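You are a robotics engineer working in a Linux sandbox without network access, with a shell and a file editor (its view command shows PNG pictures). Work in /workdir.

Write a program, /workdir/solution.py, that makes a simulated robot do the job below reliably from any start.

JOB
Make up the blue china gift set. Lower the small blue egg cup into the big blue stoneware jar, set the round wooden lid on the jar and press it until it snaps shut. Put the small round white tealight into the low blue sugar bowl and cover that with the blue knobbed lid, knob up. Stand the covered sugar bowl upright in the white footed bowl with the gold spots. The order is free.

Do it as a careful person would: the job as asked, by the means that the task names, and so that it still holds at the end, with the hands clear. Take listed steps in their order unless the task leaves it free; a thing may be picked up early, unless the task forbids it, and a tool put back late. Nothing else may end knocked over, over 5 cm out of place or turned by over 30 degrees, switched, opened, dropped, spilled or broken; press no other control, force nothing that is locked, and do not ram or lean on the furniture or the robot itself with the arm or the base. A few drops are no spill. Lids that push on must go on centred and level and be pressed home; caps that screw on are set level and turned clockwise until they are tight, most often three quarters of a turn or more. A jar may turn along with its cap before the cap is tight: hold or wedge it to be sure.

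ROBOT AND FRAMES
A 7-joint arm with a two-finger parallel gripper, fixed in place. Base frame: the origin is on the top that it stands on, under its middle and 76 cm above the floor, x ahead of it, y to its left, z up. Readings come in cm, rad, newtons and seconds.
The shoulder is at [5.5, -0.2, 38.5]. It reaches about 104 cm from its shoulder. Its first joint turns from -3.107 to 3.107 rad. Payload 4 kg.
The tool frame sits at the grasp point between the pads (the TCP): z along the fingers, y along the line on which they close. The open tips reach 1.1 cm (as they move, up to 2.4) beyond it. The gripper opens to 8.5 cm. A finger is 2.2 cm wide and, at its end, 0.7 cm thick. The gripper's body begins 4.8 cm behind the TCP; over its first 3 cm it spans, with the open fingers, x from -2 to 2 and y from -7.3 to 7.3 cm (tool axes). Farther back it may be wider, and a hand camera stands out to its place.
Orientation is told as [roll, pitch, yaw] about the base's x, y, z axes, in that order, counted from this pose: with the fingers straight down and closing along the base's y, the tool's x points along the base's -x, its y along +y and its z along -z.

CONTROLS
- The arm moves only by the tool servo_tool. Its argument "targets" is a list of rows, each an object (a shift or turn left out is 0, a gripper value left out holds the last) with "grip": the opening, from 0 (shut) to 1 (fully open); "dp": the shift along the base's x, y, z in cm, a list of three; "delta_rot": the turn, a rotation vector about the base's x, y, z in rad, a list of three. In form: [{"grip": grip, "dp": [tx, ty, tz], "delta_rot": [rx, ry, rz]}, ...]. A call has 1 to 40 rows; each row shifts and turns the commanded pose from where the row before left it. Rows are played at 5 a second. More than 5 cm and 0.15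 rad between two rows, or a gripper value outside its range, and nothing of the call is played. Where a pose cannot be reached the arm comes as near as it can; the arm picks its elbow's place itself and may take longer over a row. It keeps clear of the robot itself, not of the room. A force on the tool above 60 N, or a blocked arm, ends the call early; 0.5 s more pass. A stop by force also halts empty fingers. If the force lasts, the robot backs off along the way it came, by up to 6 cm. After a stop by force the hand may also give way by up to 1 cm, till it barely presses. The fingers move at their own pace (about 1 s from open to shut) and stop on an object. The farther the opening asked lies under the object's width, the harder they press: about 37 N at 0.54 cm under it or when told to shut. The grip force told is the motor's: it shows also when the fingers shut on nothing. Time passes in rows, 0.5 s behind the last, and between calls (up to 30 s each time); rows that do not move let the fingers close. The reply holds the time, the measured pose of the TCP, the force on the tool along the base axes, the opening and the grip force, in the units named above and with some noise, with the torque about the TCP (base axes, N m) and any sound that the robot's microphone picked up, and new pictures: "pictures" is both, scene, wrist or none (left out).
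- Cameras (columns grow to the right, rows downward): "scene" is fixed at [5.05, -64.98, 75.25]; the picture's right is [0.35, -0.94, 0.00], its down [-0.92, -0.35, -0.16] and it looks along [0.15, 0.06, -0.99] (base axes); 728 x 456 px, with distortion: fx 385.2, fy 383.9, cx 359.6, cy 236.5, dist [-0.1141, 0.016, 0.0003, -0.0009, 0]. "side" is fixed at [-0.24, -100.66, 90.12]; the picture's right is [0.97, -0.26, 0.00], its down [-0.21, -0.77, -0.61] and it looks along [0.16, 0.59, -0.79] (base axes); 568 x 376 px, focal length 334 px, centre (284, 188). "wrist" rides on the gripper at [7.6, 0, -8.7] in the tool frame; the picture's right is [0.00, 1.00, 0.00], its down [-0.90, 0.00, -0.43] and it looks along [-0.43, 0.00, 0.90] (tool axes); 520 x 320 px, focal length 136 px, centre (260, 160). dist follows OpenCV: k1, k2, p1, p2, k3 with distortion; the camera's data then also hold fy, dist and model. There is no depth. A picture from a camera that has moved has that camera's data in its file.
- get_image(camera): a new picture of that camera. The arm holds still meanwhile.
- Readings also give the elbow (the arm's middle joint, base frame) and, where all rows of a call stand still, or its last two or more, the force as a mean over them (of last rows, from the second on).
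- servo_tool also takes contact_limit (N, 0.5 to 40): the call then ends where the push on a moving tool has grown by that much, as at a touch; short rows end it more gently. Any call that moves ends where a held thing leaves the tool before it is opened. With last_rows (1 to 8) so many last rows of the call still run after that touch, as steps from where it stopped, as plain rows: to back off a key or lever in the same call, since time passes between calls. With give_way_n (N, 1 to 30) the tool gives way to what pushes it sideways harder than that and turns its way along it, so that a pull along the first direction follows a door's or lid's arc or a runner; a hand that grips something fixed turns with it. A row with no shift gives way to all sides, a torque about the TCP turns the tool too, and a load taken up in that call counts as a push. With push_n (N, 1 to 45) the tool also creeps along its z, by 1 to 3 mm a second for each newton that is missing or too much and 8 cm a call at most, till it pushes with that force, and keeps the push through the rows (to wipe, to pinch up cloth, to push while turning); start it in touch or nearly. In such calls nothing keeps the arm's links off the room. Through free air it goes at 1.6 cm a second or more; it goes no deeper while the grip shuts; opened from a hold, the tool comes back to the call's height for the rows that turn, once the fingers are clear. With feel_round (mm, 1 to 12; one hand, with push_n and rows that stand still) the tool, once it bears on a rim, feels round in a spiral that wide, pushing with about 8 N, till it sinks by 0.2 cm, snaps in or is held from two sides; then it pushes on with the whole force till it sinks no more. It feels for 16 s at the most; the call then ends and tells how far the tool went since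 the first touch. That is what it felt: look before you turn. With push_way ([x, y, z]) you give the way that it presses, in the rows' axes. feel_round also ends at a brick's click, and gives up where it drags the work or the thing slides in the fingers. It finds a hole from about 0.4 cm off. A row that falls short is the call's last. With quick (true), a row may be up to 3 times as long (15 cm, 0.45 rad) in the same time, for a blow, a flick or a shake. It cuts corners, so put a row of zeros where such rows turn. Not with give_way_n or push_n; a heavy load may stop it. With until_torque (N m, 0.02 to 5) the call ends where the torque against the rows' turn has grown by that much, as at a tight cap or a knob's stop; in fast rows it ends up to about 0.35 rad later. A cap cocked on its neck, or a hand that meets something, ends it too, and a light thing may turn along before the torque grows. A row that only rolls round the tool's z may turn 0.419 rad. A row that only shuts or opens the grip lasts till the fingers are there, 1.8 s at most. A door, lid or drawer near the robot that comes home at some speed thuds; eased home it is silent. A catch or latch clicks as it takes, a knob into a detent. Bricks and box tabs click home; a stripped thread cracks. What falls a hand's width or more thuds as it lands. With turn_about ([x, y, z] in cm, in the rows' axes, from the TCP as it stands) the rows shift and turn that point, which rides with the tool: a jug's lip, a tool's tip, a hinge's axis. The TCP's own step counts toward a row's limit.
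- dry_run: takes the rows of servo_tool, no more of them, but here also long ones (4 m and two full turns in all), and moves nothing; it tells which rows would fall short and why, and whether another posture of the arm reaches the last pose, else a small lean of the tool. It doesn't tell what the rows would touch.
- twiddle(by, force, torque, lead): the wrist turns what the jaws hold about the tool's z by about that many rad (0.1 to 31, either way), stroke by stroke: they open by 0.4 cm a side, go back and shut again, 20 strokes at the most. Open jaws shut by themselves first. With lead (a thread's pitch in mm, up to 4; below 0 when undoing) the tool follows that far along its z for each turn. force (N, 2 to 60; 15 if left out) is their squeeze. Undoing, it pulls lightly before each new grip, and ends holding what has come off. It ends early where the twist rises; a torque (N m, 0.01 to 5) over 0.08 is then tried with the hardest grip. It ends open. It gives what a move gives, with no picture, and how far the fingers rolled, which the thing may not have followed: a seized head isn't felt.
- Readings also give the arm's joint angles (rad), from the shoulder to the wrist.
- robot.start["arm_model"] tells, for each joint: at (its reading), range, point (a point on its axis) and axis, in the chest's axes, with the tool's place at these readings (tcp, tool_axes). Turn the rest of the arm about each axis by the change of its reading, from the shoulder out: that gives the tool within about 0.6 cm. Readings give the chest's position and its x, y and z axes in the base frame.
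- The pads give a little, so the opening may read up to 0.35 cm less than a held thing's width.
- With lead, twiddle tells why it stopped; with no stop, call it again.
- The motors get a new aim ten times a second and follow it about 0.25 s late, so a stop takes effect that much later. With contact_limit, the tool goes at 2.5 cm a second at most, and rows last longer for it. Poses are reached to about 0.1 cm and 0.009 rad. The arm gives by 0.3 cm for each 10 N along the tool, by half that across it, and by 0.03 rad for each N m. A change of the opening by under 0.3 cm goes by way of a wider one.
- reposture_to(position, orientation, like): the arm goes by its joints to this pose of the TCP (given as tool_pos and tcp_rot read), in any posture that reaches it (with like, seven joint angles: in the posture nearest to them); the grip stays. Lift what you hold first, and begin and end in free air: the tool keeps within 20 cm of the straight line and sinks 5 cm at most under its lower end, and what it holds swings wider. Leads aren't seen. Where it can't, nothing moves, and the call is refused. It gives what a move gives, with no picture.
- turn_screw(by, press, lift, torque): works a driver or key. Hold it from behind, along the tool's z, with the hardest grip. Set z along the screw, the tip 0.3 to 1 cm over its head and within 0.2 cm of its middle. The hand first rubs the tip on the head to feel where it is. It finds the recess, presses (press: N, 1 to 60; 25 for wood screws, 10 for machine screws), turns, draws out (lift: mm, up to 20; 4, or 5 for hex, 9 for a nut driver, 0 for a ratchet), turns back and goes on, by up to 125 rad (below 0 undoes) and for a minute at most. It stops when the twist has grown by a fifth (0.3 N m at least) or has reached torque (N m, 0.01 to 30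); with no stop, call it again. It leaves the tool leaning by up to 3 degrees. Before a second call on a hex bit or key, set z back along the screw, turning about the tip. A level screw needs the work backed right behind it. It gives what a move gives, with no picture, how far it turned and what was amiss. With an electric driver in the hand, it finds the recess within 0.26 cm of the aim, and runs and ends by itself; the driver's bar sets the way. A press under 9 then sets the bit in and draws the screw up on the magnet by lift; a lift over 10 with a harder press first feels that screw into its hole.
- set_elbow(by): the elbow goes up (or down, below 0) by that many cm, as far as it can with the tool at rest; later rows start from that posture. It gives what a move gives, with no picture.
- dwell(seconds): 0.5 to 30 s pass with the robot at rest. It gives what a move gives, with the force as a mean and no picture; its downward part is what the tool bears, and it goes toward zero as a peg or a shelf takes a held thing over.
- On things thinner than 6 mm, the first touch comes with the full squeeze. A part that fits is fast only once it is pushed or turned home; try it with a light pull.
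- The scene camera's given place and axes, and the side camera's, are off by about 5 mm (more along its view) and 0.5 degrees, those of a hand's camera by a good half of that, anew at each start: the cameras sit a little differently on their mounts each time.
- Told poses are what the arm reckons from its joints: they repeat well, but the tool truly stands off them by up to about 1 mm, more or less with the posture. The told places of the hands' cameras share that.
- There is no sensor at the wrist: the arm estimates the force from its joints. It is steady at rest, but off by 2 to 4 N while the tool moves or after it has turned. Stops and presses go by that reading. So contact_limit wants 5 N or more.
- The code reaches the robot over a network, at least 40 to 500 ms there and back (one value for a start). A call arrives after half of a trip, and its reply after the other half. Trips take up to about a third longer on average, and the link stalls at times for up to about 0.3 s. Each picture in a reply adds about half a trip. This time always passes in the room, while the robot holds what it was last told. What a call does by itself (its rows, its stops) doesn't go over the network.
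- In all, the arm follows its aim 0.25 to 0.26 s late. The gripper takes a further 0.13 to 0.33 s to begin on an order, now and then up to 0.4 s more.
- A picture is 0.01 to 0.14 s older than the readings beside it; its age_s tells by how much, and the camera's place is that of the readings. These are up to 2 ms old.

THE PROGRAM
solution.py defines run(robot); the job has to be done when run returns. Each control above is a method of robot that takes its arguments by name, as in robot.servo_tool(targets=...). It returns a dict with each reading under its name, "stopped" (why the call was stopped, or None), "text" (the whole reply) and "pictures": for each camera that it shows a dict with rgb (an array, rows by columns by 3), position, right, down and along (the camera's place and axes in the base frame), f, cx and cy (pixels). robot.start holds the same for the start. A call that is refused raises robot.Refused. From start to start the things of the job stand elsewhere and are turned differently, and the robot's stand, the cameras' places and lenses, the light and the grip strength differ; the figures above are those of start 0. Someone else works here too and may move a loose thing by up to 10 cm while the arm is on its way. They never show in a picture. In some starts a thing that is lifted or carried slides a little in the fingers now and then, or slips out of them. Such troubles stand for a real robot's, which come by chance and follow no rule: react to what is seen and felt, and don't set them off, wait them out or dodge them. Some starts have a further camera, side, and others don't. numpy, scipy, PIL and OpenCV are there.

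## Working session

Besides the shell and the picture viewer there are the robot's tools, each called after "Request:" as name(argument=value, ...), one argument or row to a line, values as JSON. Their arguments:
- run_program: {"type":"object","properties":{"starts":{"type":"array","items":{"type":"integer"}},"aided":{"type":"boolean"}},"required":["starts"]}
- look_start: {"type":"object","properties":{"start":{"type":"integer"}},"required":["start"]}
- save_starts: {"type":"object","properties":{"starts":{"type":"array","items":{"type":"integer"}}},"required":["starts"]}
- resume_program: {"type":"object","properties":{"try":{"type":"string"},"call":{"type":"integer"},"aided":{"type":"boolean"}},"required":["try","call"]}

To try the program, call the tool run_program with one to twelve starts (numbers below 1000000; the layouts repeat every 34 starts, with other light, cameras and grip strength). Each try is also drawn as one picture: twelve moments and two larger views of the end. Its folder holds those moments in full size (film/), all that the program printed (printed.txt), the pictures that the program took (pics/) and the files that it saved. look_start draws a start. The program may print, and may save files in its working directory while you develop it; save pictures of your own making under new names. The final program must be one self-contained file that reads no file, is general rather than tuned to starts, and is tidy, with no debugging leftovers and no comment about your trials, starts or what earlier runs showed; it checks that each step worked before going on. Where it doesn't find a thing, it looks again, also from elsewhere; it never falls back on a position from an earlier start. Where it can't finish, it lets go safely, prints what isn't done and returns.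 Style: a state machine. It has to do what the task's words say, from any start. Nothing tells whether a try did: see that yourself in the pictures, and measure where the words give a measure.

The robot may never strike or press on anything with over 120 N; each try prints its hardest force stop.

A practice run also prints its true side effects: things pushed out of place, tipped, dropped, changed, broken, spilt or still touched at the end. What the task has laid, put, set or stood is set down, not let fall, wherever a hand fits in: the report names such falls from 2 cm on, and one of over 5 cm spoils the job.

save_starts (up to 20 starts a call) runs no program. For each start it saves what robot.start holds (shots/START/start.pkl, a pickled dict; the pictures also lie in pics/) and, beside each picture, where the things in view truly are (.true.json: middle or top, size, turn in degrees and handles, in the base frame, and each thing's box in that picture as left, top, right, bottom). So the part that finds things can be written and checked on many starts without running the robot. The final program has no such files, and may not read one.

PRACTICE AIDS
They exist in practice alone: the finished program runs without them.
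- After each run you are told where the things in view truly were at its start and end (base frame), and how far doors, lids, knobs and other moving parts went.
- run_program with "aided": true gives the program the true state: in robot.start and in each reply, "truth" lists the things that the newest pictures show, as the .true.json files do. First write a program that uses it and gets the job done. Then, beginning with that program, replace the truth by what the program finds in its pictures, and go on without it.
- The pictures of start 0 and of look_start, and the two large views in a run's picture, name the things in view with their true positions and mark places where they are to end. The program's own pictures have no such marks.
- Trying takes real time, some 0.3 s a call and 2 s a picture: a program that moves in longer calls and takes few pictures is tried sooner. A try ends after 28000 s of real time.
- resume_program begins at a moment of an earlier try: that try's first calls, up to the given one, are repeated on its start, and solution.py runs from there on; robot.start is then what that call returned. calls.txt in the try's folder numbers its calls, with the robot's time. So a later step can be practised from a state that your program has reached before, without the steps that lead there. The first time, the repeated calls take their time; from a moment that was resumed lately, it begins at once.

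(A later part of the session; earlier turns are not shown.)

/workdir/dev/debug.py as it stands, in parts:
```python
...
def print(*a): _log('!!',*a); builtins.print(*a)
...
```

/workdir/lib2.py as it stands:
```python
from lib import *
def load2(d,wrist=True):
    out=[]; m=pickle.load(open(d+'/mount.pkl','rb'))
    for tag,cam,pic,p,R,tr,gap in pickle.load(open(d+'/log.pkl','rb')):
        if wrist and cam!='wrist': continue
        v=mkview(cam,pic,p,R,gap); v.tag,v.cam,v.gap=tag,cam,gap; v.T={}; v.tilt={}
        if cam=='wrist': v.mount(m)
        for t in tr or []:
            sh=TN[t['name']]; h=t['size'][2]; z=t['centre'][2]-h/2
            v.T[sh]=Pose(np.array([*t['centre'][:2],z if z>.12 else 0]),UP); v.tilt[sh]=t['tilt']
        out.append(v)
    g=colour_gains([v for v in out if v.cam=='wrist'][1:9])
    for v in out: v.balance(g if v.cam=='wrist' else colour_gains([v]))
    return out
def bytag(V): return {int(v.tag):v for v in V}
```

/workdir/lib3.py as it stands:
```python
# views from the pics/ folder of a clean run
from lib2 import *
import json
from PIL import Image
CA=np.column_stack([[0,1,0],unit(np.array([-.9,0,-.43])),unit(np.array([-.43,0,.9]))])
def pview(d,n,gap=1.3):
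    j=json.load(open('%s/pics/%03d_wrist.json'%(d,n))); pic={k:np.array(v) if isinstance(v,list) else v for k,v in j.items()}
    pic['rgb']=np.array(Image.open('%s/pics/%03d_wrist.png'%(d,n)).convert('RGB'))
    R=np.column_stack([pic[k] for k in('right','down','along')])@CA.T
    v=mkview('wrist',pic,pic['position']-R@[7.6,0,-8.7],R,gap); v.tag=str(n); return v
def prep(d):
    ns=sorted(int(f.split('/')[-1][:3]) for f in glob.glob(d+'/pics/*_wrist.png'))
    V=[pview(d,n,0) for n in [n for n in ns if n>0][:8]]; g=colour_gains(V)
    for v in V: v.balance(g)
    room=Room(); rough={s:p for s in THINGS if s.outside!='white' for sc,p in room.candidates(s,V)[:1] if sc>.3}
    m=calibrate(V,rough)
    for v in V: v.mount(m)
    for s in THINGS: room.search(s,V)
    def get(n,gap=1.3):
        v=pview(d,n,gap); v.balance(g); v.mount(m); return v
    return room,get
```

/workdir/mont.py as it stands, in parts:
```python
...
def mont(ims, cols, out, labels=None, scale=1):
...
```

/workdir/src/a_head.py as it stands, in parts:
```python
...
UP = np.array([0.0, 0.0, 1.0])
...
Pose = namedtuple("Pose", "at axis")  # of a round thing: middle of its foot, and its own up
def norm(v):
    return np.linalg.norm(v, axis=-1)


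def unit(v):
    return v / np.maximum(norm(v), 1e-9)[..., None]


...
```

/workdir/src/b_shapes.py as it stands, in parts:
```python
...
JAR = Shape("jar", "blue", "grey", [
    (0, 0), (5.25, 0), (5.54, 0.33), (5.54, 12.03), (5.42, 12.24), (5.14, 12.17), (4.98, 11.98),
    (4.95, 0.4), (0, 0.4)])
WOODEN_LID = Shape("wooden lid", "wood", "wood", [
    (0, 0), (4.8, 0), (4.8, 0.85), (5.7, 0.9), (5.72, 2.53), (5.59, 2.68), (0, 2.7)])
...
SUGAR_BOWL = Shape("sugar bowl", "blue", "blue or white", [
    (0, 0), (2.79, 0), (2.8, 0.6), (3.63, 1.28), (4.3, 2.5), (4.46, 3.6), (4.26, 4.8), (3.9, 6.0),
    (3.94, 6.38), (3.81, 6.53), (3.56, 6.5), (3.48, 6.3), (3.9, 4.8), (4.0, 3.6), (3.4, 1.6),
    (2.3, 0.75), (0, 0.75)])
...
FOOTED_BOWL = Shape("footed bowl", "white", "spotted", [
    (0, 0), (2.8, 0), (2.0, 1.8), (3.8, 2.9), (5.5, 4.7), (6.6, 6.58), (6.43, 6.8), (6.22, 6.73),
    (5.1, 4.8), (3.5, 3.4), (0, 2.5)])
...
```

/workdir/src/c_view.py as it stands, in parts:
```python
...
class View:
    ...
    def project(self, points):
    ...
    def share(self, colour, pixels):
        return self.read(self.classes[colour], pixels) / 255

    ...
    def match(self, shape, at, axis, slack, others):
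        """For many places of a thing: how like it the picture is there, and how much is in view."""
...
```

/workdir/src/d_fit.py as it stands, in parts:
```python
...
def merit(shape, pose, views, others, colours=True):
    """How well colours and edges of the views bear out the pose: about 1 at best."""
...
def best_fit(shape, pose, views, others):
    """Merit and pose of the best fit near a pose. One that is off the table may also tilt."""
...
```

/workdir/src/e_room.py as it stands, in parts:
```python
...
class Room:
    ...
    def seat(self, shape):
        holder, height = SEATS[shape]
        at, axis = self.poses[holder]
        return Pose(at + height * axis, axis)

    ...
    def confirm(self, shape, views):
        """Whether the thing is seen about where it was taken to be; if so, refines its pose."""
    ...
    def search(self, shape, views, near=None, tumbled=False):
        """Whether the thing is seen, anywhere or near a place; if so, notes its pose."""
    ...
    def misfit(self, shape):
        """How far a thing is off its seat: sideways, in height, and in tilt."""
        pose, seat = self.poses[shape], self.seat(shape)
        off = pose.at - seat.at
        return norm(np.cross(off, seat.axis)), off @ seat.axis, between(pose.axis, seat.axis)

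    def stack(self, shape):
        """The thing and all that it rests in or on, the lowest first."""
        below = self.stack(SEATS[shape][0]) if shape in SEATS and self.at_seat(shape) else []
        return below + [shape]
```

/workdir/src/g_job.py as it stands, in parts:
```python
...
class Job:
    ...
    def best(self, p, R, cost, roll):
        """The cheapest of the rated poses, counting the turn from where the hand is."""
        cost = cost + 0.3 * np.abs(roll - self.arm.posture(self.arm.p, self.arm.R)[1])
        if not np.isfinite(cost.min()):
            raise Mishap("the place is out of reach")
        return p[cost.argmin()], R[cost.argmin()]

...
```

Request:
run_program(
  starts=[74,75,76,77,78,79,80,81,82,83,84,85],
)

```text
start 74: the program ran to its end; ended at 328 s after 184 calls; force stops 0; side effects: none; picture: runs/031_start74/film.png
truly, at the start (base frame, cm): blue egg cup middle [14.3, 24.2, 3.1], turned -5.0 degrees; stoneware jar middle [47.0, 0.2, 6.1], turned -178.0 degrees; tealight middle [61.7, 0.2, 0.9], turned 172.0 degrees; sugar bowl middle [70.6, 24.4, 3.3], turned 87.0 degrees; sugar bowl lid middle [54.5, 14.2, 1.8], turned 31.0 degrees; footed bowl middle [76.3, 2.3, 3.4], turned -180.0 degrees; woven basket middle [42.8, -16.9, 8.7], turned -180.0 degrees; plastic wrap middle [57.9, -16.3, 3.8]; espresso cup middle [57.9, -15.1, 3.7], turned -180.0 degrees; fringed towel middle [42.5, -16.1, 2.0], its own corners [[48.6, -22.0, 2.3], [36.3, -22.2, 1.6], [36.4, -22.9, 3.7], [48.6, -22.5, 3.3]], 26% lying open; round wooden tray middle [42.0, -16.6, 1.1], turned 180.0 degrees; towel tassel middle [34.1, -21.6, 1.8]; towel tassel middle [33.7, -19.7, 2.1]; towel tassel middle [33.6, -18.2, 2.2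]; towel tassel middle [33.6, -16.5, 2.2]; square saucer middle [57.8, -16.3, 0.7], turned -178.0 degrees
truly, at the end (base frame, cm): blue egg cup middle [45.6, 1.5, 3.5], turned 5.0 degrees; stoneware jar middle [47.0, 0.2, 6.1], turned -178.0 degrees; sugar bowl middle [76.3, 2.3, 6.3], turned 66.0 degrees; sugar bowl lid middle [76.3, 2.3, 10.7], turned 9.0 degrees; footed bowl middle [76.3, 2.2, 3.4], turned -180.0 degrees; lid middle [47.0, 0.2, 12.6], turned -178.0 degrees; driftwood lamp middle [30.6, 1.1, 4.3], turned 88.0 degrees; woven basket middle [42.8, -16.9, 8.7], turned -180.0 degrees; towel tassel middle [34.7, -10.1, 2.2]; towel tassel middle [34.2, -11.3, 1.8]; towel tassel middle [33.7, -13.1, 2.0]; fringed towel middle [42.5, -16.1, 2.0], its own corners [[48.6, -22.0, 2.3], [36.3, -22.2, 1.6], [36.4, -22.9, 3.7], [48.6, -22.5, 3.3]], 26% lying open; towel tassel middle [33.6, -14.6, 2.2]; plastic wrap middle [57.9, -16.3, 3.8]; towel tassel middle [33.6, -16.5, 2.2]; round wooden tray middle [42.0, -16.6, 1.1], turned 180.0 degrees
truly, parts that move: lamp switch slides from 0 (shut) to 7 (open) mm: 0 at the start, 0 to 0 on the way, 0 at the end; purse flap turns from 0 (shut) to 165 (open) degrees: 165 at the start, 165 to 165 on the way, 165 at the end; right long flap turns from 0 (shut) to 150 (open) degrees: 104 at the start, 104 to 104 on the way, 104 at the end; far short flap turns from 0 (shut) to 150 (open) degrees: 104 at the start, 104 to 104 on the way, 104 at the end; near short flap turns from 0 (shut) to 150 (open) degrees: 104 at the start, 104 to 104 on the way, 104 at the end; parcel scale tare button slides from 0 (shut) to 2 (open) mm: -0 at the start, -0 to -0 on the way, -0 at the end
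carry: the knobbed lid is not in the fingers
The gift set is made up.

start 75: the program ran to its end; ended at 317 s after 180 calls; force stops 0; side effects: none; picture: runs/031_start75/film.png
truly, at the start (base frame, cm): blue egg cup middle [16.4, 20.5, 3.1], turned -14.0 degrees; stoneware jar middle [49.8, 1.8, 6.1], turned 83.0 degrees; tealight middle [65.7, 1.7, 0.9], turned -73.0 degrees; sugar bowl middle [80.9, 26.4, 3.3], turned -174.0 degrees; sugar bowl lid middle [47.6, 24.1, 1.8], turned 52.0 degrees; footed bowl middle [76.3, 2.3, 3.4], turned -180.0 degrees; lid middle [35.0, 20.0, 1.4], turned 180.0 degrees
truly, at the end (base frame, cm): blue egg cup middle [49.8, -0.1, 3.5], turned -25.0 degrees; stoneware jar middle [49.8, 1.8, 6.1], turned 83.0 degrees; sugar bowl middle [76.4, 2.4, 6.4], turned 146.0 degrees; sugar bowl lid middle [76.4, 2.5, 10.7], turned 19.0 degrees; footed bowl middle [76.4, 2.4, 3.4], turned 180.0 degrees; lid middle [49.8, 1.8, 12.7], turned -178.0 degrees; driftwood lamp middle [30.6, 1.1, 4.3], turned 88.0 degrees; woven basket middle [42.8, -16.9, 8.7], turned -180.0 degrees; towel tassel middle [34.7, -10.1, 2.2]; towel tassel middle [34.2, -11.3, 1.8]; towel tassel middle [33.7, -13.1, 2.0]; fringed towel middle [42.5, -16.1, 2.0], its own corners [[48.6, -22.0, 2.3], [36.3, -22.2, 1.6], [36.4, -22.9, 3.7], [48.6, -22.5, 3.3]], 26% lying open; towel tassel middle [33.6, -14.6, 2.2]; plastic wrap middle [57.9, -16.3, 3.8]; towel tassel middle [33.6, -16.5, 2.2]; round wooden tray middle [42.0, -16.6, 1.1], turned 180.0 degrees
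truly, parts that move: right long flap turns from 0 (shut) to 150 (open) degrees: 104 at the start, 104 to 104 on the way, 104 at the end; purse flap turns from 0 (shut) to 165 (open) degrees: 165 at the start, 165 to 165 on the way, 165 at the end; far short flap turns from 0 (shut) to 150 (open) degrees: 104 at the start, 104 to 104 on the way, 104 at the end; near short flap turns from 0 (shut) to 150 (open) degrees: 104 at the start, 104 to 104 on the way, 104 at the end; lamp switch slides from 0 (shut) to 7 (open) mm: 0 at the start, 0 to 0 on the way, 0 at the end; parcel scale tare button slides from 0 (shut) to 2 (open) mm: -0 at the start, -0 to -0 on the way, -0 at the end
The gift set is made up.

start 76: the program ran to its end; ended at 298 s after 161 calls; force stops 0; side effects: none; picture: runs/031_start76/film.png
truly, at the start (base frame, cm): blue egg cup middle [18.6, 27.3, 3.1], turned -16.0 degrees; stoneware jar middle [49.0, 2.3, 6.1], turned 59.0 degrees; tealight middle [65.6, -1.8, 0.9], turned 1.0 degrees; sugar bowl middle [71.0, 20.7, 3.3], turned 43.0 degrees; sugar bowl lid middle [57.9, 19.5, 1.8], turned 134.0 degrees; footed bowl middle [76.3, 2.2, 3.4], turned 180.0 degrees; lid middle [35.0, 20.0, 1.4], turned 180.0 degrees
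truly, at the end (base frame, cm): blue egg cup middle [50.4, 3.8, 3.5], turned -84.0 degrees; stoneware jar middle [49.0, 2.3, 6.1], turned 60.0 degrees; sugar bowl middle [76.2, 2.2, 6.3], turned 19.0 degrees; sugar bowl lid middle [76.1, 2.5, 10.7], turned 118.0 degrees; footed bowl middle [76.3, 2.2, 3.4], turned 180.0 degrees; lid middle [49.0, 2.3, 12.7], turned 179.0 degrees; driftwood lamp middle [30.7, 1.1, 4.3], turned 88.0 degrees; woven basket middle [42.8, -16.9, 8.7], turned -180.0 degrees; towel tassel middle [34.7, -10.2, 2.2]; towel tassel middle [34.2, -11.4, 1.8]; towel tassel middle [33.7, -13.1, 2.0]; fringed towel middle [42.5, -16.2, 2.0], its own corners [[48.6, -22.1, 2.3], [36.3, -22.2, 1.6], [36.4, -22.9, 3.7], [48.6, -22.5, 3.3]], 26% lying open; towel tassel middle [33.6, -14.6, 2.2]; plastic wrap middle [57.9, -16.3, 3.8]; round wooden tray middle [42.0, -16.7, 1.1], turned 180.0 degrees; towel tassel middle [33.6, -16.5, 2.2]
truly, parts that move: lamp switch slides from 0 (shut) to 7 (open) mm: 0 at the start, 0 to 0 on the way, 0 at the end; purse flap turns from 0 (shut) to 165 (open) degrees: 165 at the start, 165 to 165 on the way, 165 at the end; right long flap turns from 0 (shut) to 150 (open) degrees: 104 at the start, 104 to 104 on the way, 104 at the end; far short flap turns from 0 (shut) to 150 (open) degrees: 104 at the start, 104 to 104 on the way, 104 at the end; near short flap turns from 0 (shut) to 150 (open) degrees: 104 at the start, 104 to 104 on the way, 104 at the end
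The gift set is made up.

start 77: the program ran to its end; ended at 390 s after 193 calls; force stops 0; side effects: none; picture: runs/031_start77/film.png
truly, at the start (base frame, cm): blue egg cup middle [8.1, 25.9, 3.1], turned 11.0 degrees; stoneware jar middle [48.5, 10.4, 6.1], turned 81.0 degrees; tealight middle [72.4, 15.8, 0.9], turned 171.0 degrees; sugar bowl middle [63.3, 11.2, 3.3], turned 174.0 degrees; sugar bowl lid middle [48.1, 24.2, 1.8], turned -80.0 degrees; footed bowl middle [76.3, 2.3, 3.4], turned -180.0 degrees; woven basket middle [42.8, -16.9, 8.7], turned -180.0 degrees; driftwood lamp middle [30.6, 1.1, 4.3], turned 88.0 degrees; towel tassel middle [34.7, -10.1, 2.2]; plastic wrap middle [57.9, -16.3, 3.8]; towel tassel middle [34.2, -11.3, 1.8]; fringed towel middle [42.5, -16.1, 2.0], its own corners [[48.6, -22.0, 2.3], [36.3, -22.2, 1.6], [36.4, -22.9, 3.7], [48.6, -22.5, 3.3]], 26% lying open; towel tassel middle [33.7, -13.1, 2.0]; lid middle [35.0, 20.0, 1.4], turned 180.0 degrees; espresso cup middle [57.9, -15.1, 3.7], turned -180.0 degrees; towel tassel middle [33.6, -14.6, 2.2]
truly, at the end (base frame, cm): blue egg cup middle [49.8, 11.9, 3.5], turned 95.0 degrees; stoneware jar middle [48.5, 10.4, 6.1], turned 81.0 degrees; sugar bowl middle [76.3, 2.2, 6.3], turned 161.0 degrees; sugar bowl lid middle [76.2, 2.3, 10.7], turned -114.0 degrees; footed bowl middle [76.3, 2.2, 3.4], turned -180.0 degrees; lid middle [48.5, 10.4, 12.6], turned 179.0 degrees; driftwood lamp middle [30.6, 1.1, 4.3], turned 88.0 degrees; towel tassel middle [34.7, -10.1, 2.2]; towel tassel middle [34.2, -11.3, 1.8]; woven basket middle [42.8, -16.9, 8.7], turned -180.0 degrees; towel tassel middle [33.7, -13.1, 2.0]; towel tassel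 middle [33.6, -14.6, 2.2]; fringed towel middle [42.5, -16.1, 2.0], its own corners [[48.6, -22.0, 2.3], [36.3, -22.2, 1.6], [36.4, -22.9, 3.7], [48.6, -22.5, 3.3]], 26% lying open; towel tassel middle [33.6, -16.5, 2.2]; plastic wrap middle [57.9, -16.3, 3.8]; round wooden tray middle [42.0, -16.6, 1.1], turned 180.0 degrees
truly, parts that move: parcel scale tare button slides from 0 (shut) to 2 (open) mm: -0 at the start, -0 to -0 on the way, -0 at the end; purse flap turns from 0 (shut) to 165 (open) degrees: 165 at the start, 165 to 165 on the way, 165 at the end; lamp switch slides from 0 (shut) to 7 (open) mm: 0 at the start, 0 to 0 on the way, 0 at the end; right long flap turns from 0 (shut) to 150 (open) degrees: 104 at the start, 104 to 104 on the way, 104 at the end
grasp: the tealight is not in the fingers
The gift set is made up.

start 78: the program ran to its end; ended at 341 s after 169 calls; force stops 0; side effects: none; picture: runs/031_start78/film.png
truly, at the start (base frame, cm): blue egg cup middle [23.5, 21.0, 3.1], turned 84.0 degrees; stoneware jar middle [51.4, 8.2, 6.1], turned 6.0 degrees; tealight middle [63.2, 5.2, 0.9], turned 83.0 degrees; sugar bowl middle [72.4, 25.5, 3.3], turned -66.0 degrees; sugar bowl lid middle [56.9, 26.3, 1.8], turned 74.0 degrees; footed bowl middle [76.3, 2.2, 3.4], turned 180.0 degrees; woven basket middle [42.8, -16.9, 8.7], turned -180.0 degrees; plastic wrap middle [57.9, -16.3, 3.8]; fringed towel middle [42.5, -16.2, 2.0], its own corners [[48.6, -22.1, 2.3], [36.3, -22.2, 1.6], [36.4, -22.9, 3.7], [48.6, -22.5, 3.3]], 26% lying open; espresso cup middle [57.9, -15.2, 3.7], turned 180.0 degrees; round wooden tray middle [42.0, -16.7, 1.1], turned 180.0 degrees; towel tassel middle [33.6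, -18.2, 2.2]; towel tassel middle [33.6, -16.5, 2.2]; towel tassel middle [33.7, -19.7, 2.1]; towel tassel middle [33.6, -14.6, 2.2]; towel tassel middle [34.1, -21.6, 1.8]
truly, at the end (base frame, cm): blue egg cup middle [50.9, 6.5, 3.5], turned 55.0 degrees; stoneware jar middle [51.4, 8.2, 6.1], turned 6.0 degrees; sugar bowl middle [76.3, 2.2, 6.3], turned -83.0 degrees; sugar bowl lid middle [76.1, 2.3, 10.7], turned 47.0 degrees; footed bowl middle [76.3, 2.2, 3.4], turned 180.0 degrees; lid middle [51.5, 8.2, 12.7], turned 179.0 degrees; driftwood lamp middle [30.7, 1.1, 4.3], turned 88.0 degrees; woven basket middle [42.8, -16.9, 8.7], turned -180.0 degrees; towel tassel middle [34.7, -10.2, 2.2]; towel tassel middle [34.2, -11.4, 1.8]; towel tassel middle [33.7, -13.1, 2.0]; fringed towel middle [42.5, -16.2, 2.0], its own corners [[48.6, -22.1, 2.3], [36.3, -22.2, 1.6], [36.4, -22.9, 3.7], [48.6, -22.5, 3.3]], 26% lying open; towel tassel middle [33.6, -14.6, 2.2]; plastic wrap middle [57.9, -16.3, 3.8]; round wooden tray middle [42.0, -16.7, 1.1], turned 180.0 degrees; towel tassel middle [33.6, -16.5, 2.2]
truly, parts that move: lamp switch slides from 0 (shut) to 7 (open) mm: 0 at the start, 0 to 0 on the way, 0 at the end; purse flap turns from 0 (shut) to 165 (open) degrees: 165 at the start, 165 to 165 on the way, 165 at the end; right long flap turns from 0 (shut) to 150 (open) degrees: 104 at the start, 104 to 104 on the way, 104 at the end; far short flap turns from 0 (shut) to 150 (open) degrees: 104 at the start, 104 to 104 on the way, 104 at the end; near short flap turns from 0 (shut) to 150 (open) degrees: 104 at the start, 104 to 104 on the way, 104 at the end
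The gift set is made up.

start 79: the program ran to its end; ended at 315 s after 161 calls; force stops 0; side effects: none; picture: runs/031_start79/film.png
truly, at the start (base frame, cm): blue egg cup middle [25.2, -18.1, 3.1], turned 41.0 degrees; stoneware jar middle [7.9, -49.8, 6.1], turned -156.0 degrees; tealight middle [6.6, -61.8, 0.9], turned -51.0 degrees; sugar bowl middle [21.5, -70.9, 3.3], turned -55.0 degrees; sugar bowl lid middle [26.5, -49.5, 1.8], turned 15.0 degrees; footed bowl middle [2.3, -76.2, 3.4], turned 90.0 degrees; driftwood lamp middle [1.1, -30.6, 4.3], turned -2.0 degrees; woven basket middle [-16.9, -42.8, 8.7], turned 90.0 degrees; towel tassel middle [-11.3, -34.2, 1.8]; towel tassel middle [-13.1, -33.7, 2.0]; towel tassel middle [-14.6, -33.6, 2.2]; lid middle [20.0, -35.0, 1.4], turned 90.0 degrees; towel tassel middle [-16.5, -33.6, 2.2]
truly, at the end (base frame, cm): blue egg cup middle [9.2, -50.9, 3.5], turned 157.0 degrees; stoneware jar middle [7.9, -49.8, 6.1], turned -156.0 degrees; sugar bowl middle [2.3, -76.2, 6.4], turned -78.0 degrees; sugar bowl lid middle [2.4, -76.2, 10.7], turned -17.0 degrees; footed bowl middle [2.3, -76.3, 3.4], turned 90.0 degrees; lid middle [7.9, -49.8, 12.7], turned 90.0 degrees; driftwood lamp middle [1.1, -30.6, 4.3], turned -2.0 degrees; woven basket middle [-16.9, -42.8, 8.7], turned 90.0 degrees; fringed towel middle [-16.1, -42.5, 2.0], its own corners [[-22.0, -48.6, 2.3], [-22.2, -36.4, 1.6], [-22.9, -36.4, 3.7], [-22.5, -48.6, 3.3]], 26% lying open; round wooden tray middle [-16.6, -42.1, 1.1], turned 90.0 degrees; plastic wrap middle [-16.2, -57.9, 3.8]; espresso cup middle [-15.1, -58.0, 3.7], turned 90.0 degrees; square saucer middle [-16.3, -57.9, 0.7], turned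 92.0 degrees
truly, parts that move: lamp switch slides from 0 (shut) to 7 (open) mm: 0 at the start, 0 to 0 on the way, 0 at the end; right long flap turns from 0 (shut) to 150 (open) degrees: 104 at the start, 104 to 104 on the way, 104 at the end; purse flap turns from 0 (shut) to 165 (open) degrees: 165 at the start, 165 to 165 on the way, 165 at the end; far short flap turns from 0 (shut) to 150 (open) degrees: 104 at the start, 104 to 104 on the way, 104 at the end; near short flap turns from 0 (shut) to 150 (open) degrees: 104 at the start, 104 to 104 on the way, 104 at the end
The gift set is made up.

start 80: the program ran to its end; ended at 325 s after 180 calls; force stops 0; side effects: none; picture: runs/031_start80/film.png
truly, at the start (base frame, cm): blue egg cup middle [1.7, 26.1, 3.1], turned 159.0 degrees; stoneware jar middle [45.5, 6.5, 6.1], turned -175.0 degrees; tealight middle [65.7, 1.3, 0.9], turned -9.0 degrees; sugar bowl middle [68.4, 23.2, 3.3], turned 55.0 degrees; sugar bowl lid middle [49.5, 24.1, 1.8], turned -61.0 degrees; footed bowl middle [76.3, 2.2, 3.4], turned 180.0 degrees; woven basket middle [42.8, -16.9, 8.7], turned -180.0 degrees; driftwood lamp middle [30.7, 1.1, 4.3], turned 88.0 degrees; towel tassel middle [34.7, -10.2, 2.2]; towel tassel middle [34.2, -11.4, 1.8]; towel tassel middle [33.7, -13.1, 2.0]
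truly, at the end (base frame, cm): blue egg cup middle [45.6, 4.8, 3.5], turned 96.0 degrees; stoneware jar middle [45.5, 6.5, 6.1], turned -175.0 degrees; sugar bowl middle [76.3, 2.2, 6.3], turned 40.0 degrees; sugar bowl lid middle [76.1, 2.4, 10.7], turned -92.0 degrees; footed bowl middle [76.3, 2.2, 3.4], turned -180.0 degrees; lid middle [45.5, 6.5, 12.6], turned -179.0 degrees; driftwood lamp middle [30.7, 1.1, 4.3], turned 88.0 degrees; woven basket middle [42.8, -16.9, 8.7], turned -180.0 degrees; towel tassel middle [34.7, -10.2, 2.2]; towel tassel middle [34.2, -11.4, 1.8]; towel tassel middle [33.7, -13.1, 2.0]; fringed towel middle [42.5, -16.2, 2.0], its own corners [[48.6, -22.1, 2.3], [36.3, -22.2, 1.6], [36.4, -22.9, 3.7], [48.6, -22.5, 3.3]], 26% lying open; towel tassel middle [33.6, -14.6, 2.2]; plastic wrap middle [57.9, -16.3, 3.8]; towel tassel middle [33.6, -16.5, 2.2]; round wooden tray middle [42.0, -16.7, 1.1], turned 180.0 degrees
truly, parts that move: parcel scale tare button slides from 0 (shut) to 2 (open) mm: -0 at the start, -0 to -0 on the way, -0 at the end; purse flap turns from 0 (shut) to 165 (open) degrees: 165 at the start, 165 to 165 on the way, 165 at the end; lamp switch slides from 0 (shut) to 7 (open) mm: 0 at the start, 0 to 0 on the way, 0 at the end; right long flap turns from 0 (shut) to 150 (open) degrees: 104 at the start, 104 to 104 on the way, 104 at the end
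The gift set is made up.

start 81: the program ran to its end; ended at 327 s after 172 calls; force stops 0; side effects: none; picture: runs/031_start81/film.png
truly, at the start (base frame, cm): blue egg cup middle [23.9, 27.1, 3.1], turned 59.0 degrees; stoneware jar middle [51.4, 9.8, 6.1], turned 87.0 degrees; tealight middle [65.4, 11.4, 0.9], turned -52.0 degrees; sugar bowl middle [78.8, 25.6, 3.3], turned 89.0 degrees; sugar bowl lid middle [62.6, 25.3, 1.8], turned -136.0 degrees; footed bowl middle [76.3, 2.2, 3.4], turned 180.0 degrees; woven basket middle [42.8, -16.9, 8.7], turned -180.0 degrees; plastic wrap middle [57.9, -16.3, 3.8]; espresso cup middle [57.9, -15.2, 3.7], turned 180.0 degrees; fringed towel middle [42.5, -16.2, 2.0], its own corners [[48.6, -22.1, 2.3], [36.3, -22.2, 1.6], [36.4, -22.9, 3.7], [48.6, -22.5, 3.3]], 26% lying open; round wooden tray middle [42.0, -16.7, 1.1], turned 180.0 degrees; square saucer middle [57.8, -16.3, 0.7], turned -178.0 degrees; towel tassel middle [33.7, -19.7, 2.1]; towel tassel middle [33.6, -18.2, 2.2]; towel tassel middle [34.1, -21.6, 1.8]; towel tassel middle [33.6, -16.5, 2.2]
truly, at the end (base frame, cm): blue egg cup middle [52.6, 11.4, 3.5], turned 5.0 degrees; stoneware jar middle [51.4, 9.8, 6.1], turned 87.0 degrees; sugar bowl middle [76.3, 2.2, 6.3], turned 46.0 degrees; sugar bowl lid middle [76.2, 2.3, 10.7], turned -165.0 degrees; footed bowl middle [76.2, 2.2, 3.4], turned -180.0 degrees; lid middle [51.4, 9.7, 12.7], turned -175.0 degrees; driftwood lamp middle [30.7, 1.1, 4.3], turned 88.0 degrees; towel tassel middle [34.7, -10.2, 2.2]; woven basket middle [42.8, -16.9, 8.7], turned -180.0 degrees; towel tassel middle [34.2, -11.4, 1.8]; towel tassel middle [33.7, -13.1, 2.0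]; fringed towel middle [42.5, -16.2, 2.0], its own corners [[48.6, -22.1, 2.3], [36.3, -22.2, 1.6], [36.4, -22.9, 3.7], [48.6, -22.5, 3.3]], 26% lying open; plastic wrap middle [57.9, -16.3, 3.8]; towel tassel middle [33.6, -14.6, 2.2]; espresso cup middle [57.9, -15.2, 3.7], turned 180.0 degrees; round wooden tray middle [42.0, -16.7, 1.1], turned 180.0 degrees
truly, parts that move: lamp switch slides from 0 (shut) to 7 (open) mm: 0 at the start, 0 to 0 on the way, 0 at the end; purse flap turns from 0 (shut) to 165 (open) degrees: 165 at the start, 165 to 165 on the way, 165 at the end; right long flap turns from 0 (shut) to 150 (open) degrees: 104 at the start, 104 to 104 on the way, 104 at the end; near short flap turns from 0 (shut) to 150 (open) degrees: 104 at the start, 104 to 104 on the way, 104 at the end; far short flap turns from 0 (shut) to 150 (open) degrees: 104 at the start, 104 to 104 on the way, 104 at the end
The gift set is made up.

start 82: the program ran to its end; ended at 343 s after 191 calls; force stops 0; side effects: none; picture: runs/031_start82/film.png
truly, at the start (base frame, cm): blue egg cup middle [28.6, 7.1, 3.1], turned 78.0 degrees; stoneware jar middle [35.1, -30.5, 6.1], turned 131.0 degrees; tealight middle [50.6, -36.2, 0.9], turned -29.0 degrees; sugar bowl middle [56.9, -28.9, 3.3], turned -151.0 degrees; sugar bowl lid middle [49.4, -19.1, 1.8], turned -71.0 degrees; footed bowl middle [55.5, -52.3, 3.4], turned 135.0 degrees; lid middle [38.9, -10.6, 1.4], turned 135.0 degrees
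truly, at the end (base frame, cm): blue egg cup middle [35.3, -32.4, 3.5], turned 65.0 degrees; stoneware jar middle [35.1, -30.5, 6.1], turned 131.0 degrees; sugar bowl middle [55.5, -52.3, 6.3], turned 180.0 degrees; sugar bowl lid middle [55.6, -52.2, 10.7], turned -83.0 degrees; footed bowl middle [55.5, -52.3, 3.4], turned 135.0 degrees; lid middle [35.1, -30.5, 12.6], turned 134.0 degrees; lamp switch middle [25.1, -22.4, 4.7], slid to 0.0 (shut 0.0, open 0.7); driftwood lamp middle [22.4, -20.9, 4.3], turned 43.0 degrees; woven basket middle [18.3, -42.2, 8.7], turned 135.0 degrees; fringed towel middle [18.6, -41.5, 2.0], its own corners [[18.8, -50.0, 2.3], [10.0, -41.4, 1.6], [9.5, -42.0, 3.7], [18.4, -50.3, 3.3]], 26% lying open; round wooden tray middle [18.0, -41.5, 1.1], turned 135.0 degrees; plastic wrap middle [29.4, -52.4, 3.8]; espresso cup middle [30.3, -51.7, 3.7], turned 135.0 degrees; square saucer middle [29.4, -52.4, 0.7], turned 137.0 degrees
truly, parts that move: lamp switch slides from 0 (shut) to 7 (open) mm: 0 at the start, 0 to 0 on the way, 0 at the end; purse flap turns from 0 (shut) to 165 (open) degrees: 165 at the start, 165 to 165 on the way, 165 at the end; right long flap turns from 0 (shut) to 150 (open) degrees: 104 at the start, 104 to 104 on the way, 104 at the end; far short flap turns from 0 (shut) to 150 (open) degrees: 104 at the start, 104 to 104 on the way, 104 at the end; near short flap turns from 0 (shut) to 150 (open) degrees: 104 at the start, 104 to 104 on the way, 104 at the end; parcel scale tare button slides from 0 (shut) to 2 (open) mm: -0 at the start, -0 to -0 on the way, -0 at the end
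grasp: the egg cup is not in the fingers
The gift set is made up.

start 83: the program ran to its end; ended at 284 s after 161 calls; force stops 0; side effects: none; picture: runs/031_start83/film.png
truly, at the start (base frame, cm): blue egg cup middle [24.0, 25.7, 3.1], turned -151.0 degrees; stoneware jar middle [50.5, 10.0, 6.1], turned 106.0 degrees; tealight middle [70.1, 12.5, 0.9], turned -165.0 degrees; sugar bowl middle [76.4, 25.1, 3.3], turned 2.0 degrees; sugar bowl lid middle [54.9, 25.2, 1.8], turned 151.0 degrees; footed bowl middle [76.3, 2.2, 3.4], turned 180.0 degrees; woven basket middle [42.8, -16.9, 8.7], turned -180.0 degrees; plastic wrap middle [57.9, -16.3, 3.8]; espresso cup middle [57.9, -15.2, 3.7], turned 180.0 degrees; fringed towel middle [42.5, -16.2, 2.0], its own corners [[48.6, -22.1, 2.3], [36.3, -22.2, 1.6], [36.4, -22.9, 3.7], [48.6, -22.5, 3.3]], 26% lying open; square saucer middle [57.8, -16.3, 0.7], turned -178.0 degrees; round wooden tray middle [42.0, -16.7, 1.1], turned 180.0 degrees; towel tassel middle [33.6, -18.2, 2.2]; towel tassel middle [33.6, -16.5, 2.2]; towel tassel middle [33.7, -19.7, 2.1]; towel tassel middle [33.6, -14.6, 2.2]
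truly, at the end (base frame, cm): blue egg cup middle [51.6, 11.5, 3.5], turned 165.0 degrees; stoneware jar middle [50.5, 10.0, 6.1], turned 106.0 degrees; sugar bowl middle [70.0, 1.2, 6.3], turned -26.0 degrees; sugar bowl lid middle [70.0, 1.3, 10.7], turned 133.0 degrees; footed bowl middle [70.0, 1.2, 3.4], turned 179.0 degrees; lid middle [50.6, 10.0, 12.7], turned -180.0 degrees; driftwood lamp middle [30.7, 1.1, 4.3], turned 88.0 degrees; woven basket middle [42.8, -16.9, 8.7], turned -180.0 degrees; towel tassel middle [34.7, -10.2, 2.2]; towel tassel middle [34.2, -11.4, 1.8]; towel tassel middle [33.7, -13.1, 2.0]; fringed towel middle [42.5, -16.2, 2.0], its own corners [[48.6, -22.1, 2.3], [36.3, -22.2, 1.6], [36.4, -22.9, 3.7], [48.6, -22.5, 3.3]], 26% lying open; towel tassel middle [33.6, -14.6, 2.2]; plastic wrap middle [57.9, -16.3, 3.8]; round wooden tray middle [42.0, -16.7, 1.1], turned 180.0 degrees; towel tassel middle [33.6, -16.5, 2.2]
truly, parts that move: lamp switch slides from 0 (shut) to 7 (open) mm: 0 at the start, 0 to 0 on the way, 0 at the end; purse flap turns from 0 (shut) to 165 (open) degrees: 165 at the start, 165 to 165 on the way, 165 at the end; right long flap turns from 0 (shut) to 150 (open) degrees: 104 at the start, 104 to 104 on the way, 104 at the end; near short flap turns from 0 (shut) to 150 (open) degrees: 104 at the start, 104 to 104 on the way, 104 at the end
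The gift set is made up.

start 84: the program ran to its end; ended at 309 s after 161 calls; force stops 0; side effects: none; picture: runs/031_start84/film.png
truly, at the start (base frame, cm): blue egg cup middle [23.1, 23.8, 3.1], turned -147.0 degrees; stoneware jar middle [46.4, 1.3, 6.1], turned -9.0 degrees; tealight middle [49.1, 12.2, 0.9], turned -63.0 degrees; sugar bowl middle [70.7, 20.3, 3.3], turned 26.0 degrees; sugar bowl lid middle [58.1, 18.1, 1.8], turned -4.0 degrees; footed bowl middle [76.3, 2.2, 3.4], turned 180.0 degrees; lid middle [35.0, 20.0, 1.4], turned 180.0 degrees
truly, at the end (base frame, cm): blue egg cup middle [47.1, -0.6, 3.5], turned 65.0 degrees; stoneware jar middle [46.4, 1.3, 6.1], turned -9.0 degrees; sugar bowl middle [76.3, 2.2, 6.3], turned 8.0 degrees; sugar bowl lid middle [76.1, 2.3, 10.7], turned -22.0 degrees; footed bowl middle [76.3, 2.2, 3.4], turned -180.0 degrees; lid middle [46.4, 1.3, 12.6], turned -180.0 degrees; driftwood lamp middle [30.7, 1.1, 4.3], turned 88.0 degrees; woven basket middle [42.8, -16.9, 8.7], turned -180.0 degrees; towel tassel middle [34.7, -10.2, 2.2]; towel tassel middle [34.2, -11.4, 1.8]; towel tassel middle [33.7, -13.1, 2.0]; fringed towel middle [42.5, -16.2, 2.0], its own corners [[48.6, -22.1, 2.3], [36.3, -22.2, 1.6], [36.4, -22.9, 3.7], [48.6, -22.5, 3.3]], 26% lying open; towel tassel middle [33.6, -14.6, 2.2]; plastic wrap middle [57.9, -16.3, 3.8]; round wooden tray middle [42.0, -16.7, 1.1], turned 180.0 degrees; towel tassel middle [33.6, -16.5, 2.2]
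truly, parts that move: lamp switch slides from 0 (shut) to 7 (open) mm: 0 at the start, 0 to 0 on the way, 0 at the end; purse flap turns from 0 (shut) to 165 (open) degrees: 165 at the start, 165 to 165 on the way, 165 at the end; right long flap turns from 0 (shut) to 150 (open) degrees: 104 at the start, 104 to 104 on the way, 104 at the end; far short flap turns from 0 (shut) to 150 (open) degrees: 104 at the start, 104 to 104 on the way, 104 at the end; near short flap turns from 0 (shut) to 150 (open) degrees: 104 at the start, 104 to 104 on the way, 104 at the end
The gift set is made up.

start 85: the program ran to its end; ended at 372 s after 191 calls; force stops 0; side effects: none; picture: runs/031_start85/film.png
truly, at the start (base frame, cm): blue egg cup middle [14.6, 23.9, 3.1], turned 149.0 degrees; stoneware jar middle [48.9, 4.3, 6.1], turned 173.0 degrees; tealight middle [60.1, -1.2, 0.9], turned -59.0 degrees; sugar bowl middle [70.6, 16.1, 3.3], turned -166.0 degrees; sugar bowl lid middle [55.5, 24.9, 1.8], turned -7.0 degrees; footed bowl middle [76.3, 2.2, 3.4], turned 180.0 degrees; woven basket middle [42.8, -16.9, 8.7], turned -180.0 degrees; towel tassel middle [34.7, -10.2, 2.2]; driftwood lamp middle [30.7, 1.1, 4.3], turned 88.0 degrees; plastic wrap middle [57.9, -16.3, 3.8]; fringed towel middle [42.5, -16.2, 2.0], its own corners [[48.6, -22.1, 2.3], [36.3, -22.2, 1.6], [36.4, -22.9, 3.7], [48.6, -22.5, 3.3]], 26% lying open; towel tassel middle [34.2, -11.4, 1.8]; towel tassel middle [33.7, -13.1, 2.0]; towel tassel middle [33.6, -14.6, 2.2]; espresso cup middle [57.9, -15.2, 3.7], turned 180.0 degrees; towel tassel middle [33.6, -16.5, 2.2]
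truly, at the end (base frame, cm): blue egg cup middle [50.2, 5.9, 3.5], turned -100.0 degrees; stoneware jar middle [48.9, 4.3, 6.1], turned 173.0 degrees; sugar bowl middle [76.3, 2.2, 6.3], turned -171.0 degrees; sugar bowl lid middle [76.3, 2.4, 10.7], turned -54.0 degrees; footed bowl middle [76.3, 2.2, 3.4], turned -180.0 degrees; lid middle [48.9, 4.3, 12.7], turned 180.0 degrees; driftwood lamp middle [30.7, 1.1, 4.3], turned 88.0 degrees; towel tassel middle [34.7, -10.2, 2.2]; woven basket middle [42.8, -16.9, 8.7], turned -180.0 degrees; towel tassel middle [34.2, -11.4, 1.8]; towel tassel middle [33.7, -13.1, 2.0]; fringed towel middle [42.5, -16.2, 2.0], its own corners [[48.6, -22.1, 2.3], [36.3, -22.2, 1.6], [36.4, -22.9, 3.7], [48.6, -22.5, 3.3]], 26% lying open; towel tassel middle [33.6, -14.6, 2.2]; plastic wrap middle [57.9, -16.3, 3.8]; towel tassel middle [33.6, -16.5, 2.2]; round wooden tray middle [42.0, -16.7, 1.1], turned 180.0 degrees
truly, parts that move: lamp switch slides from 0 (shut) to 7 (open) mm: 0 at the start, 0 to 0 on the way, 0 at the end; purse flap turns from 0 (shut) to 165 (open) degrees: 165 at the start, 165 to 165 on the way, 165 at the end; right long flap turns from 0 (shut) to 150 (open) degrees: 104 at the start, 104 to 104 on the way, 104 at the end; far short flap turns from 0 (shut) to 150 (open) degrees: 104 at the start, 104 to 104 on the way, 104 at the end; near short flap turns from 0 (shut) to 150 (open) degrees: 104 at the start, 104 to 104 on the way, 104 at the end
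The gift set is made up.
```

```bash
cd /workdir && cat > t26.py <<'EOF'
from lib3 import *
B={79:(2.3,-76.2),82:(55.5,-52.3),83:(70,1.2),64:(55.5,-52.3),67:(55.5,-52.3),70:(55.5,-52.3),68:(2.3,-76.2)}
ims=[];labs=[]
for s in [*range(74,86),*range(62,74)]:
    d='runs/%s_start%d'%('031' if s>73 else '027',s); at=np.array([*B.get(s,(76.3,2.2)),3.05]); best=[]
    for f in sorted(glob.glob(d+'/pics/*_wrist.png')):
        n=int(f.split('/')[-1][:3]); v=pview(d,n,2.2)
        if unit(v.eye-at)[2]<.85: continue
        o={SUGAR_BOWL:Pose(at,UP)}
        if merit(SUGAR_BOWL,o[SUGAR_BOWL],[v],{})<.05 and v.match(SUGAR_BOWL,at[None],UP,.8,{})[0][0]<.3: continue
        g=np.stack(np.meshgrid(*[np.linspace(-2,2,9)]*2,[2.2]),-1).reshape(1,-1,3)
        best.append((v.share('white',v.project(at+g)).mean(),n,v))
    _,n,v=max(best,key=lambda b:b[0]); c=v.project(at+3*UP); r=int(136*8/norm(v.eye-at-5*UP))
    im=cv2.getRectSubPix(v.rgb,(2*r,2*r),tuple(map(float,c))); ims.append(cv2.resize(im,(170,170))[...,::-1]); labs.append('%d:%d'%(s,n))
mont(ims,6,'v/a.png',labs)
EOF
python t26.py; for s in 75 80 83 85; do echo $s; ls runs/031_start$s/pics | grep png | sed 's/.png//;s/_wrist//' | tr '\n' ' '; echo; done
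```

```text
75
000_scene 000_side 000 006 008 011 013 016 018 021 023 024_scene 025_side 027 028_scene 029_side 036 044 046 048 051 052_scene 053_side 060 069 072 074 076 077_scene 078_side 084 092 094 096 099 100_scene 101_side 107 113 115 118 120 121_scene 122_side 128 136 138 140 142 144 151 156 165 167 175 177 179 181 187 189 191 193 202 204 206 
80
000_scene 000_side 000 006 008 011 013 016 018 021 023 024_scene 025_side 027 028_scene 029_side 036 044 047 049 052 053_scene 054_side 060 068 070 072 075 076_scene 077_side 083 090 093 095 098 099_scene 100_side 106 115 117 119 121 124 131 133 140 144 153 156 164 166 168 170 176 178 180 182 188 190 192 194 203 205 207 
83
000_scene 000_side 000 006 008 011 013 016 018 021 023 024_scene 025_side 027 028_scene 029_side 035 044 047 049 052 053_scene 054_side 060 068 070 072 075 076_scene 077_side 083 090 092 095 097 098_scene 099_side 105 113 115 118 120 122 129 134 143 145 153 155 158 160 166 168 170 172 181 183 185 
85
000_scene 000_side 000 006 008 011 013 016 018 021 023 024_scene 025_side 027 028_scene 029_side 036 046 048 050 053 054_scene 055_side 061 069 071 073 076 077_scene 078_side 084 091 093 096 098 099_scene 100_side 106 112 115 117 120 121_scene 122_side 128 136 138 140 143 145 152 156 165 168 176 178 180 182 188 190 192 194 200 202 204 206 215 217 219 
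```

View /workdir/v/a.png

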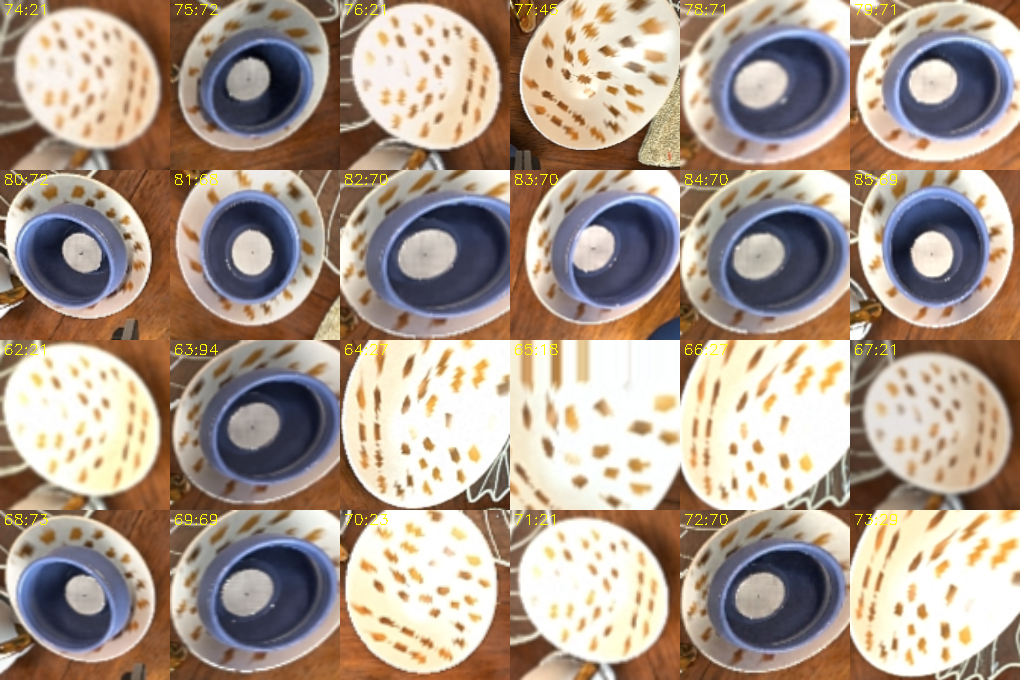

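View /workdir/runs/031_start83/film.png

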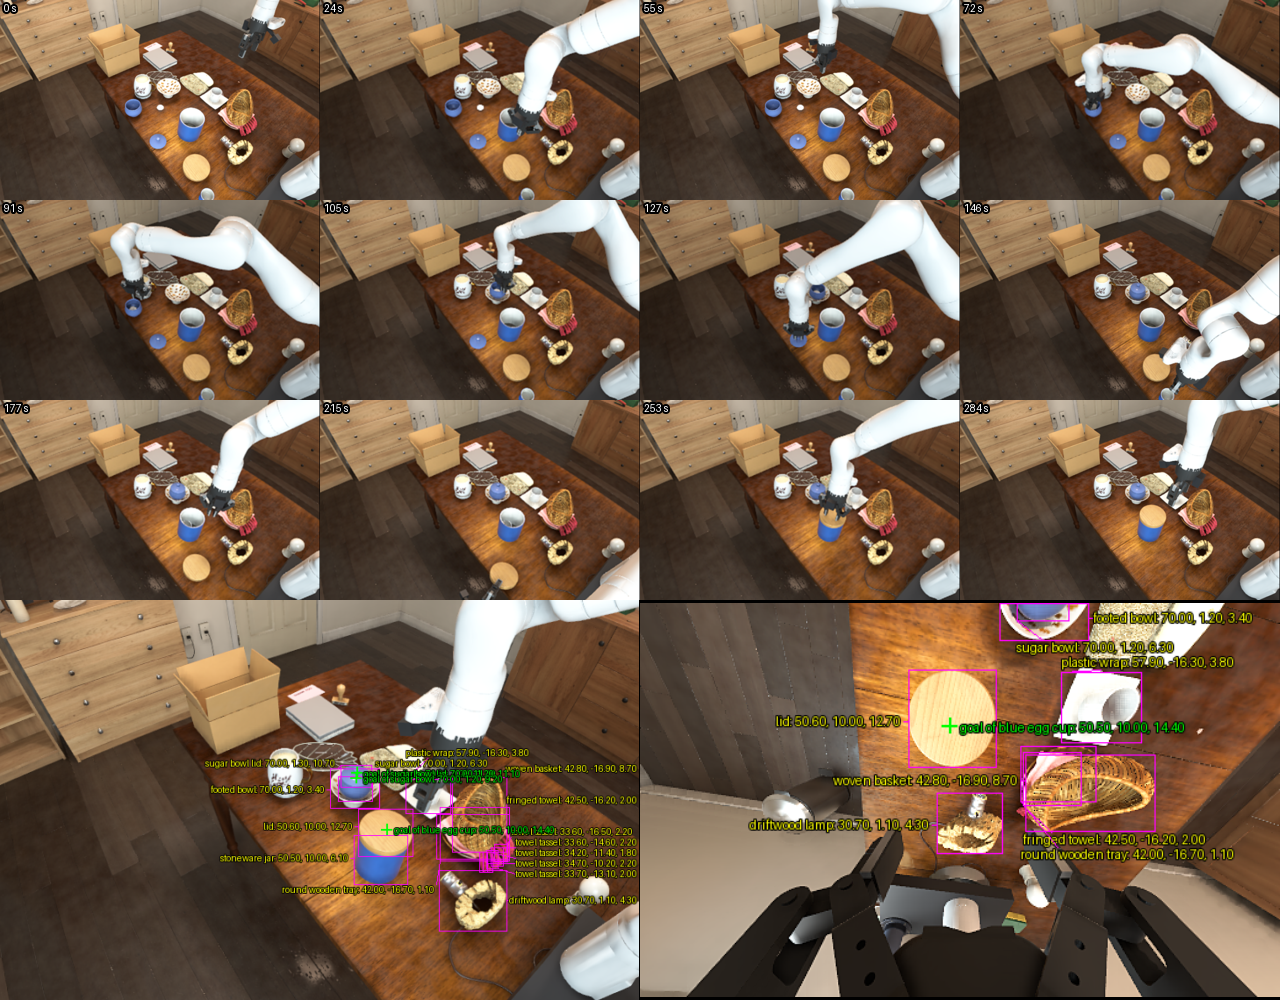

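```bash
cd /workdir && sed -i 's/if unit(v.eye-at)\[2\]<.85: continue/if unit(v.eye-at)[2]<.85 or n<(90 if s in (63,73,77) else 65): continue/' t26.py && python t26.py && cat > t27.py <<'EOF'
from lib3 import *
np.set_printoptions(precision=2,suppress=True)
room,get=prep('runs/031_start83')
for n in (23,27,35,44,47,49):
    v=get(n,5); print(n,'tcp',v.tool[0],[('%.2f'%best_fit(FOOTED_BOWL,Pose(np.array([*a,0.]),UP),[v],{})[0]) for a in ((76.3,2.2),(70,1.2))])
for s,N in ((80,((164,166,168),(176,178,180),(188,190,192),(203,205,207))),(85,((176,178,180),(188,190,192),(200,202,204),(215,217,219)))):
    room,get=prep('runs/031_start%d'%s); room.handled={WOODEN_LID}; room.poses[WOODEN_LID]=Pose(room.seat(WOODEN_LID).at+.45*UP,UP)
    for ns in N:
        vs=[get(n,4.2) for n in ns]; ok=room.confirm(WOODEN_LID,vs) or room.search(WOODEN_LID,vs,room.poses[JAR].at)
        print(s,ns,ok,np.array(room.misfit(WOODEN_LID))*[1,1,57.3])
ims=[];labs=[]
for s in (74,77,82): print(s,sorted(int(f.split('/')[-1][:3]) for f in glob.glob('runs/031_start%d/pics/*_wrist.png'%s))[8:36])
EOF
python t27.py
```

```text
23 tcp [69.03  0.68 23.03] ['0.94', '0.01']
27 tcp [70.23 12.21 13.03] ['0.76', '0.00']
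35 tcp [75.75 24.66 11.34] ['0.00', '0.02']
44 tcp [69.46 22.29 15.87] ['0.01', '0.30']
47 tcp [69.82 30.1  15.79] ['0.01', '0.19']
49 tcp [74.7  16.54 15.86] ['0.02', '0.37']
80 (164, 166, 168) True [2.49 0.87 0.71]
80 (176, 178, 180) True [0.21 0.52 7.1 ]
80 (188, 190, 192) True [ 0.04 -0.1   1.49]
80 (203, 205, 207) True [ 0.08 -0.09  1.29]
85 (176, 178, 180) True [2.47 0.89 1.36]
85 (188, 190, 192) True [0.26 0.61 7.52]
85 (200, 202, 204) True [ 0.04 -0.01  1.02]
85 (215, 217, 219) True [ 0.05 -0.    0.15]
74 [23, 27, 36, 44, 47, 49, 52, 60, 68, 70, 72, 75, 88, 90, 92, 95, 97, 99, 101, 109, 115, 118, 120, 122, 130, 138, 140, 142]
77 [23, 28, 40, 42, 45, 47, 49, 52, 54, 63, 72, 74, 77, 79, 87, 94, 96, 99, 101, 109, 115, 118, 120, 123, 131, 139, 141, 143]
82 [23, 27, 36, 45, 47, 49, 52, 60, 68, 70, 72, 75, 83, 90, 92, 95, 97, 107, 109, 111, 114, 116, 118, 121, 129, 137, 139, 141]
```

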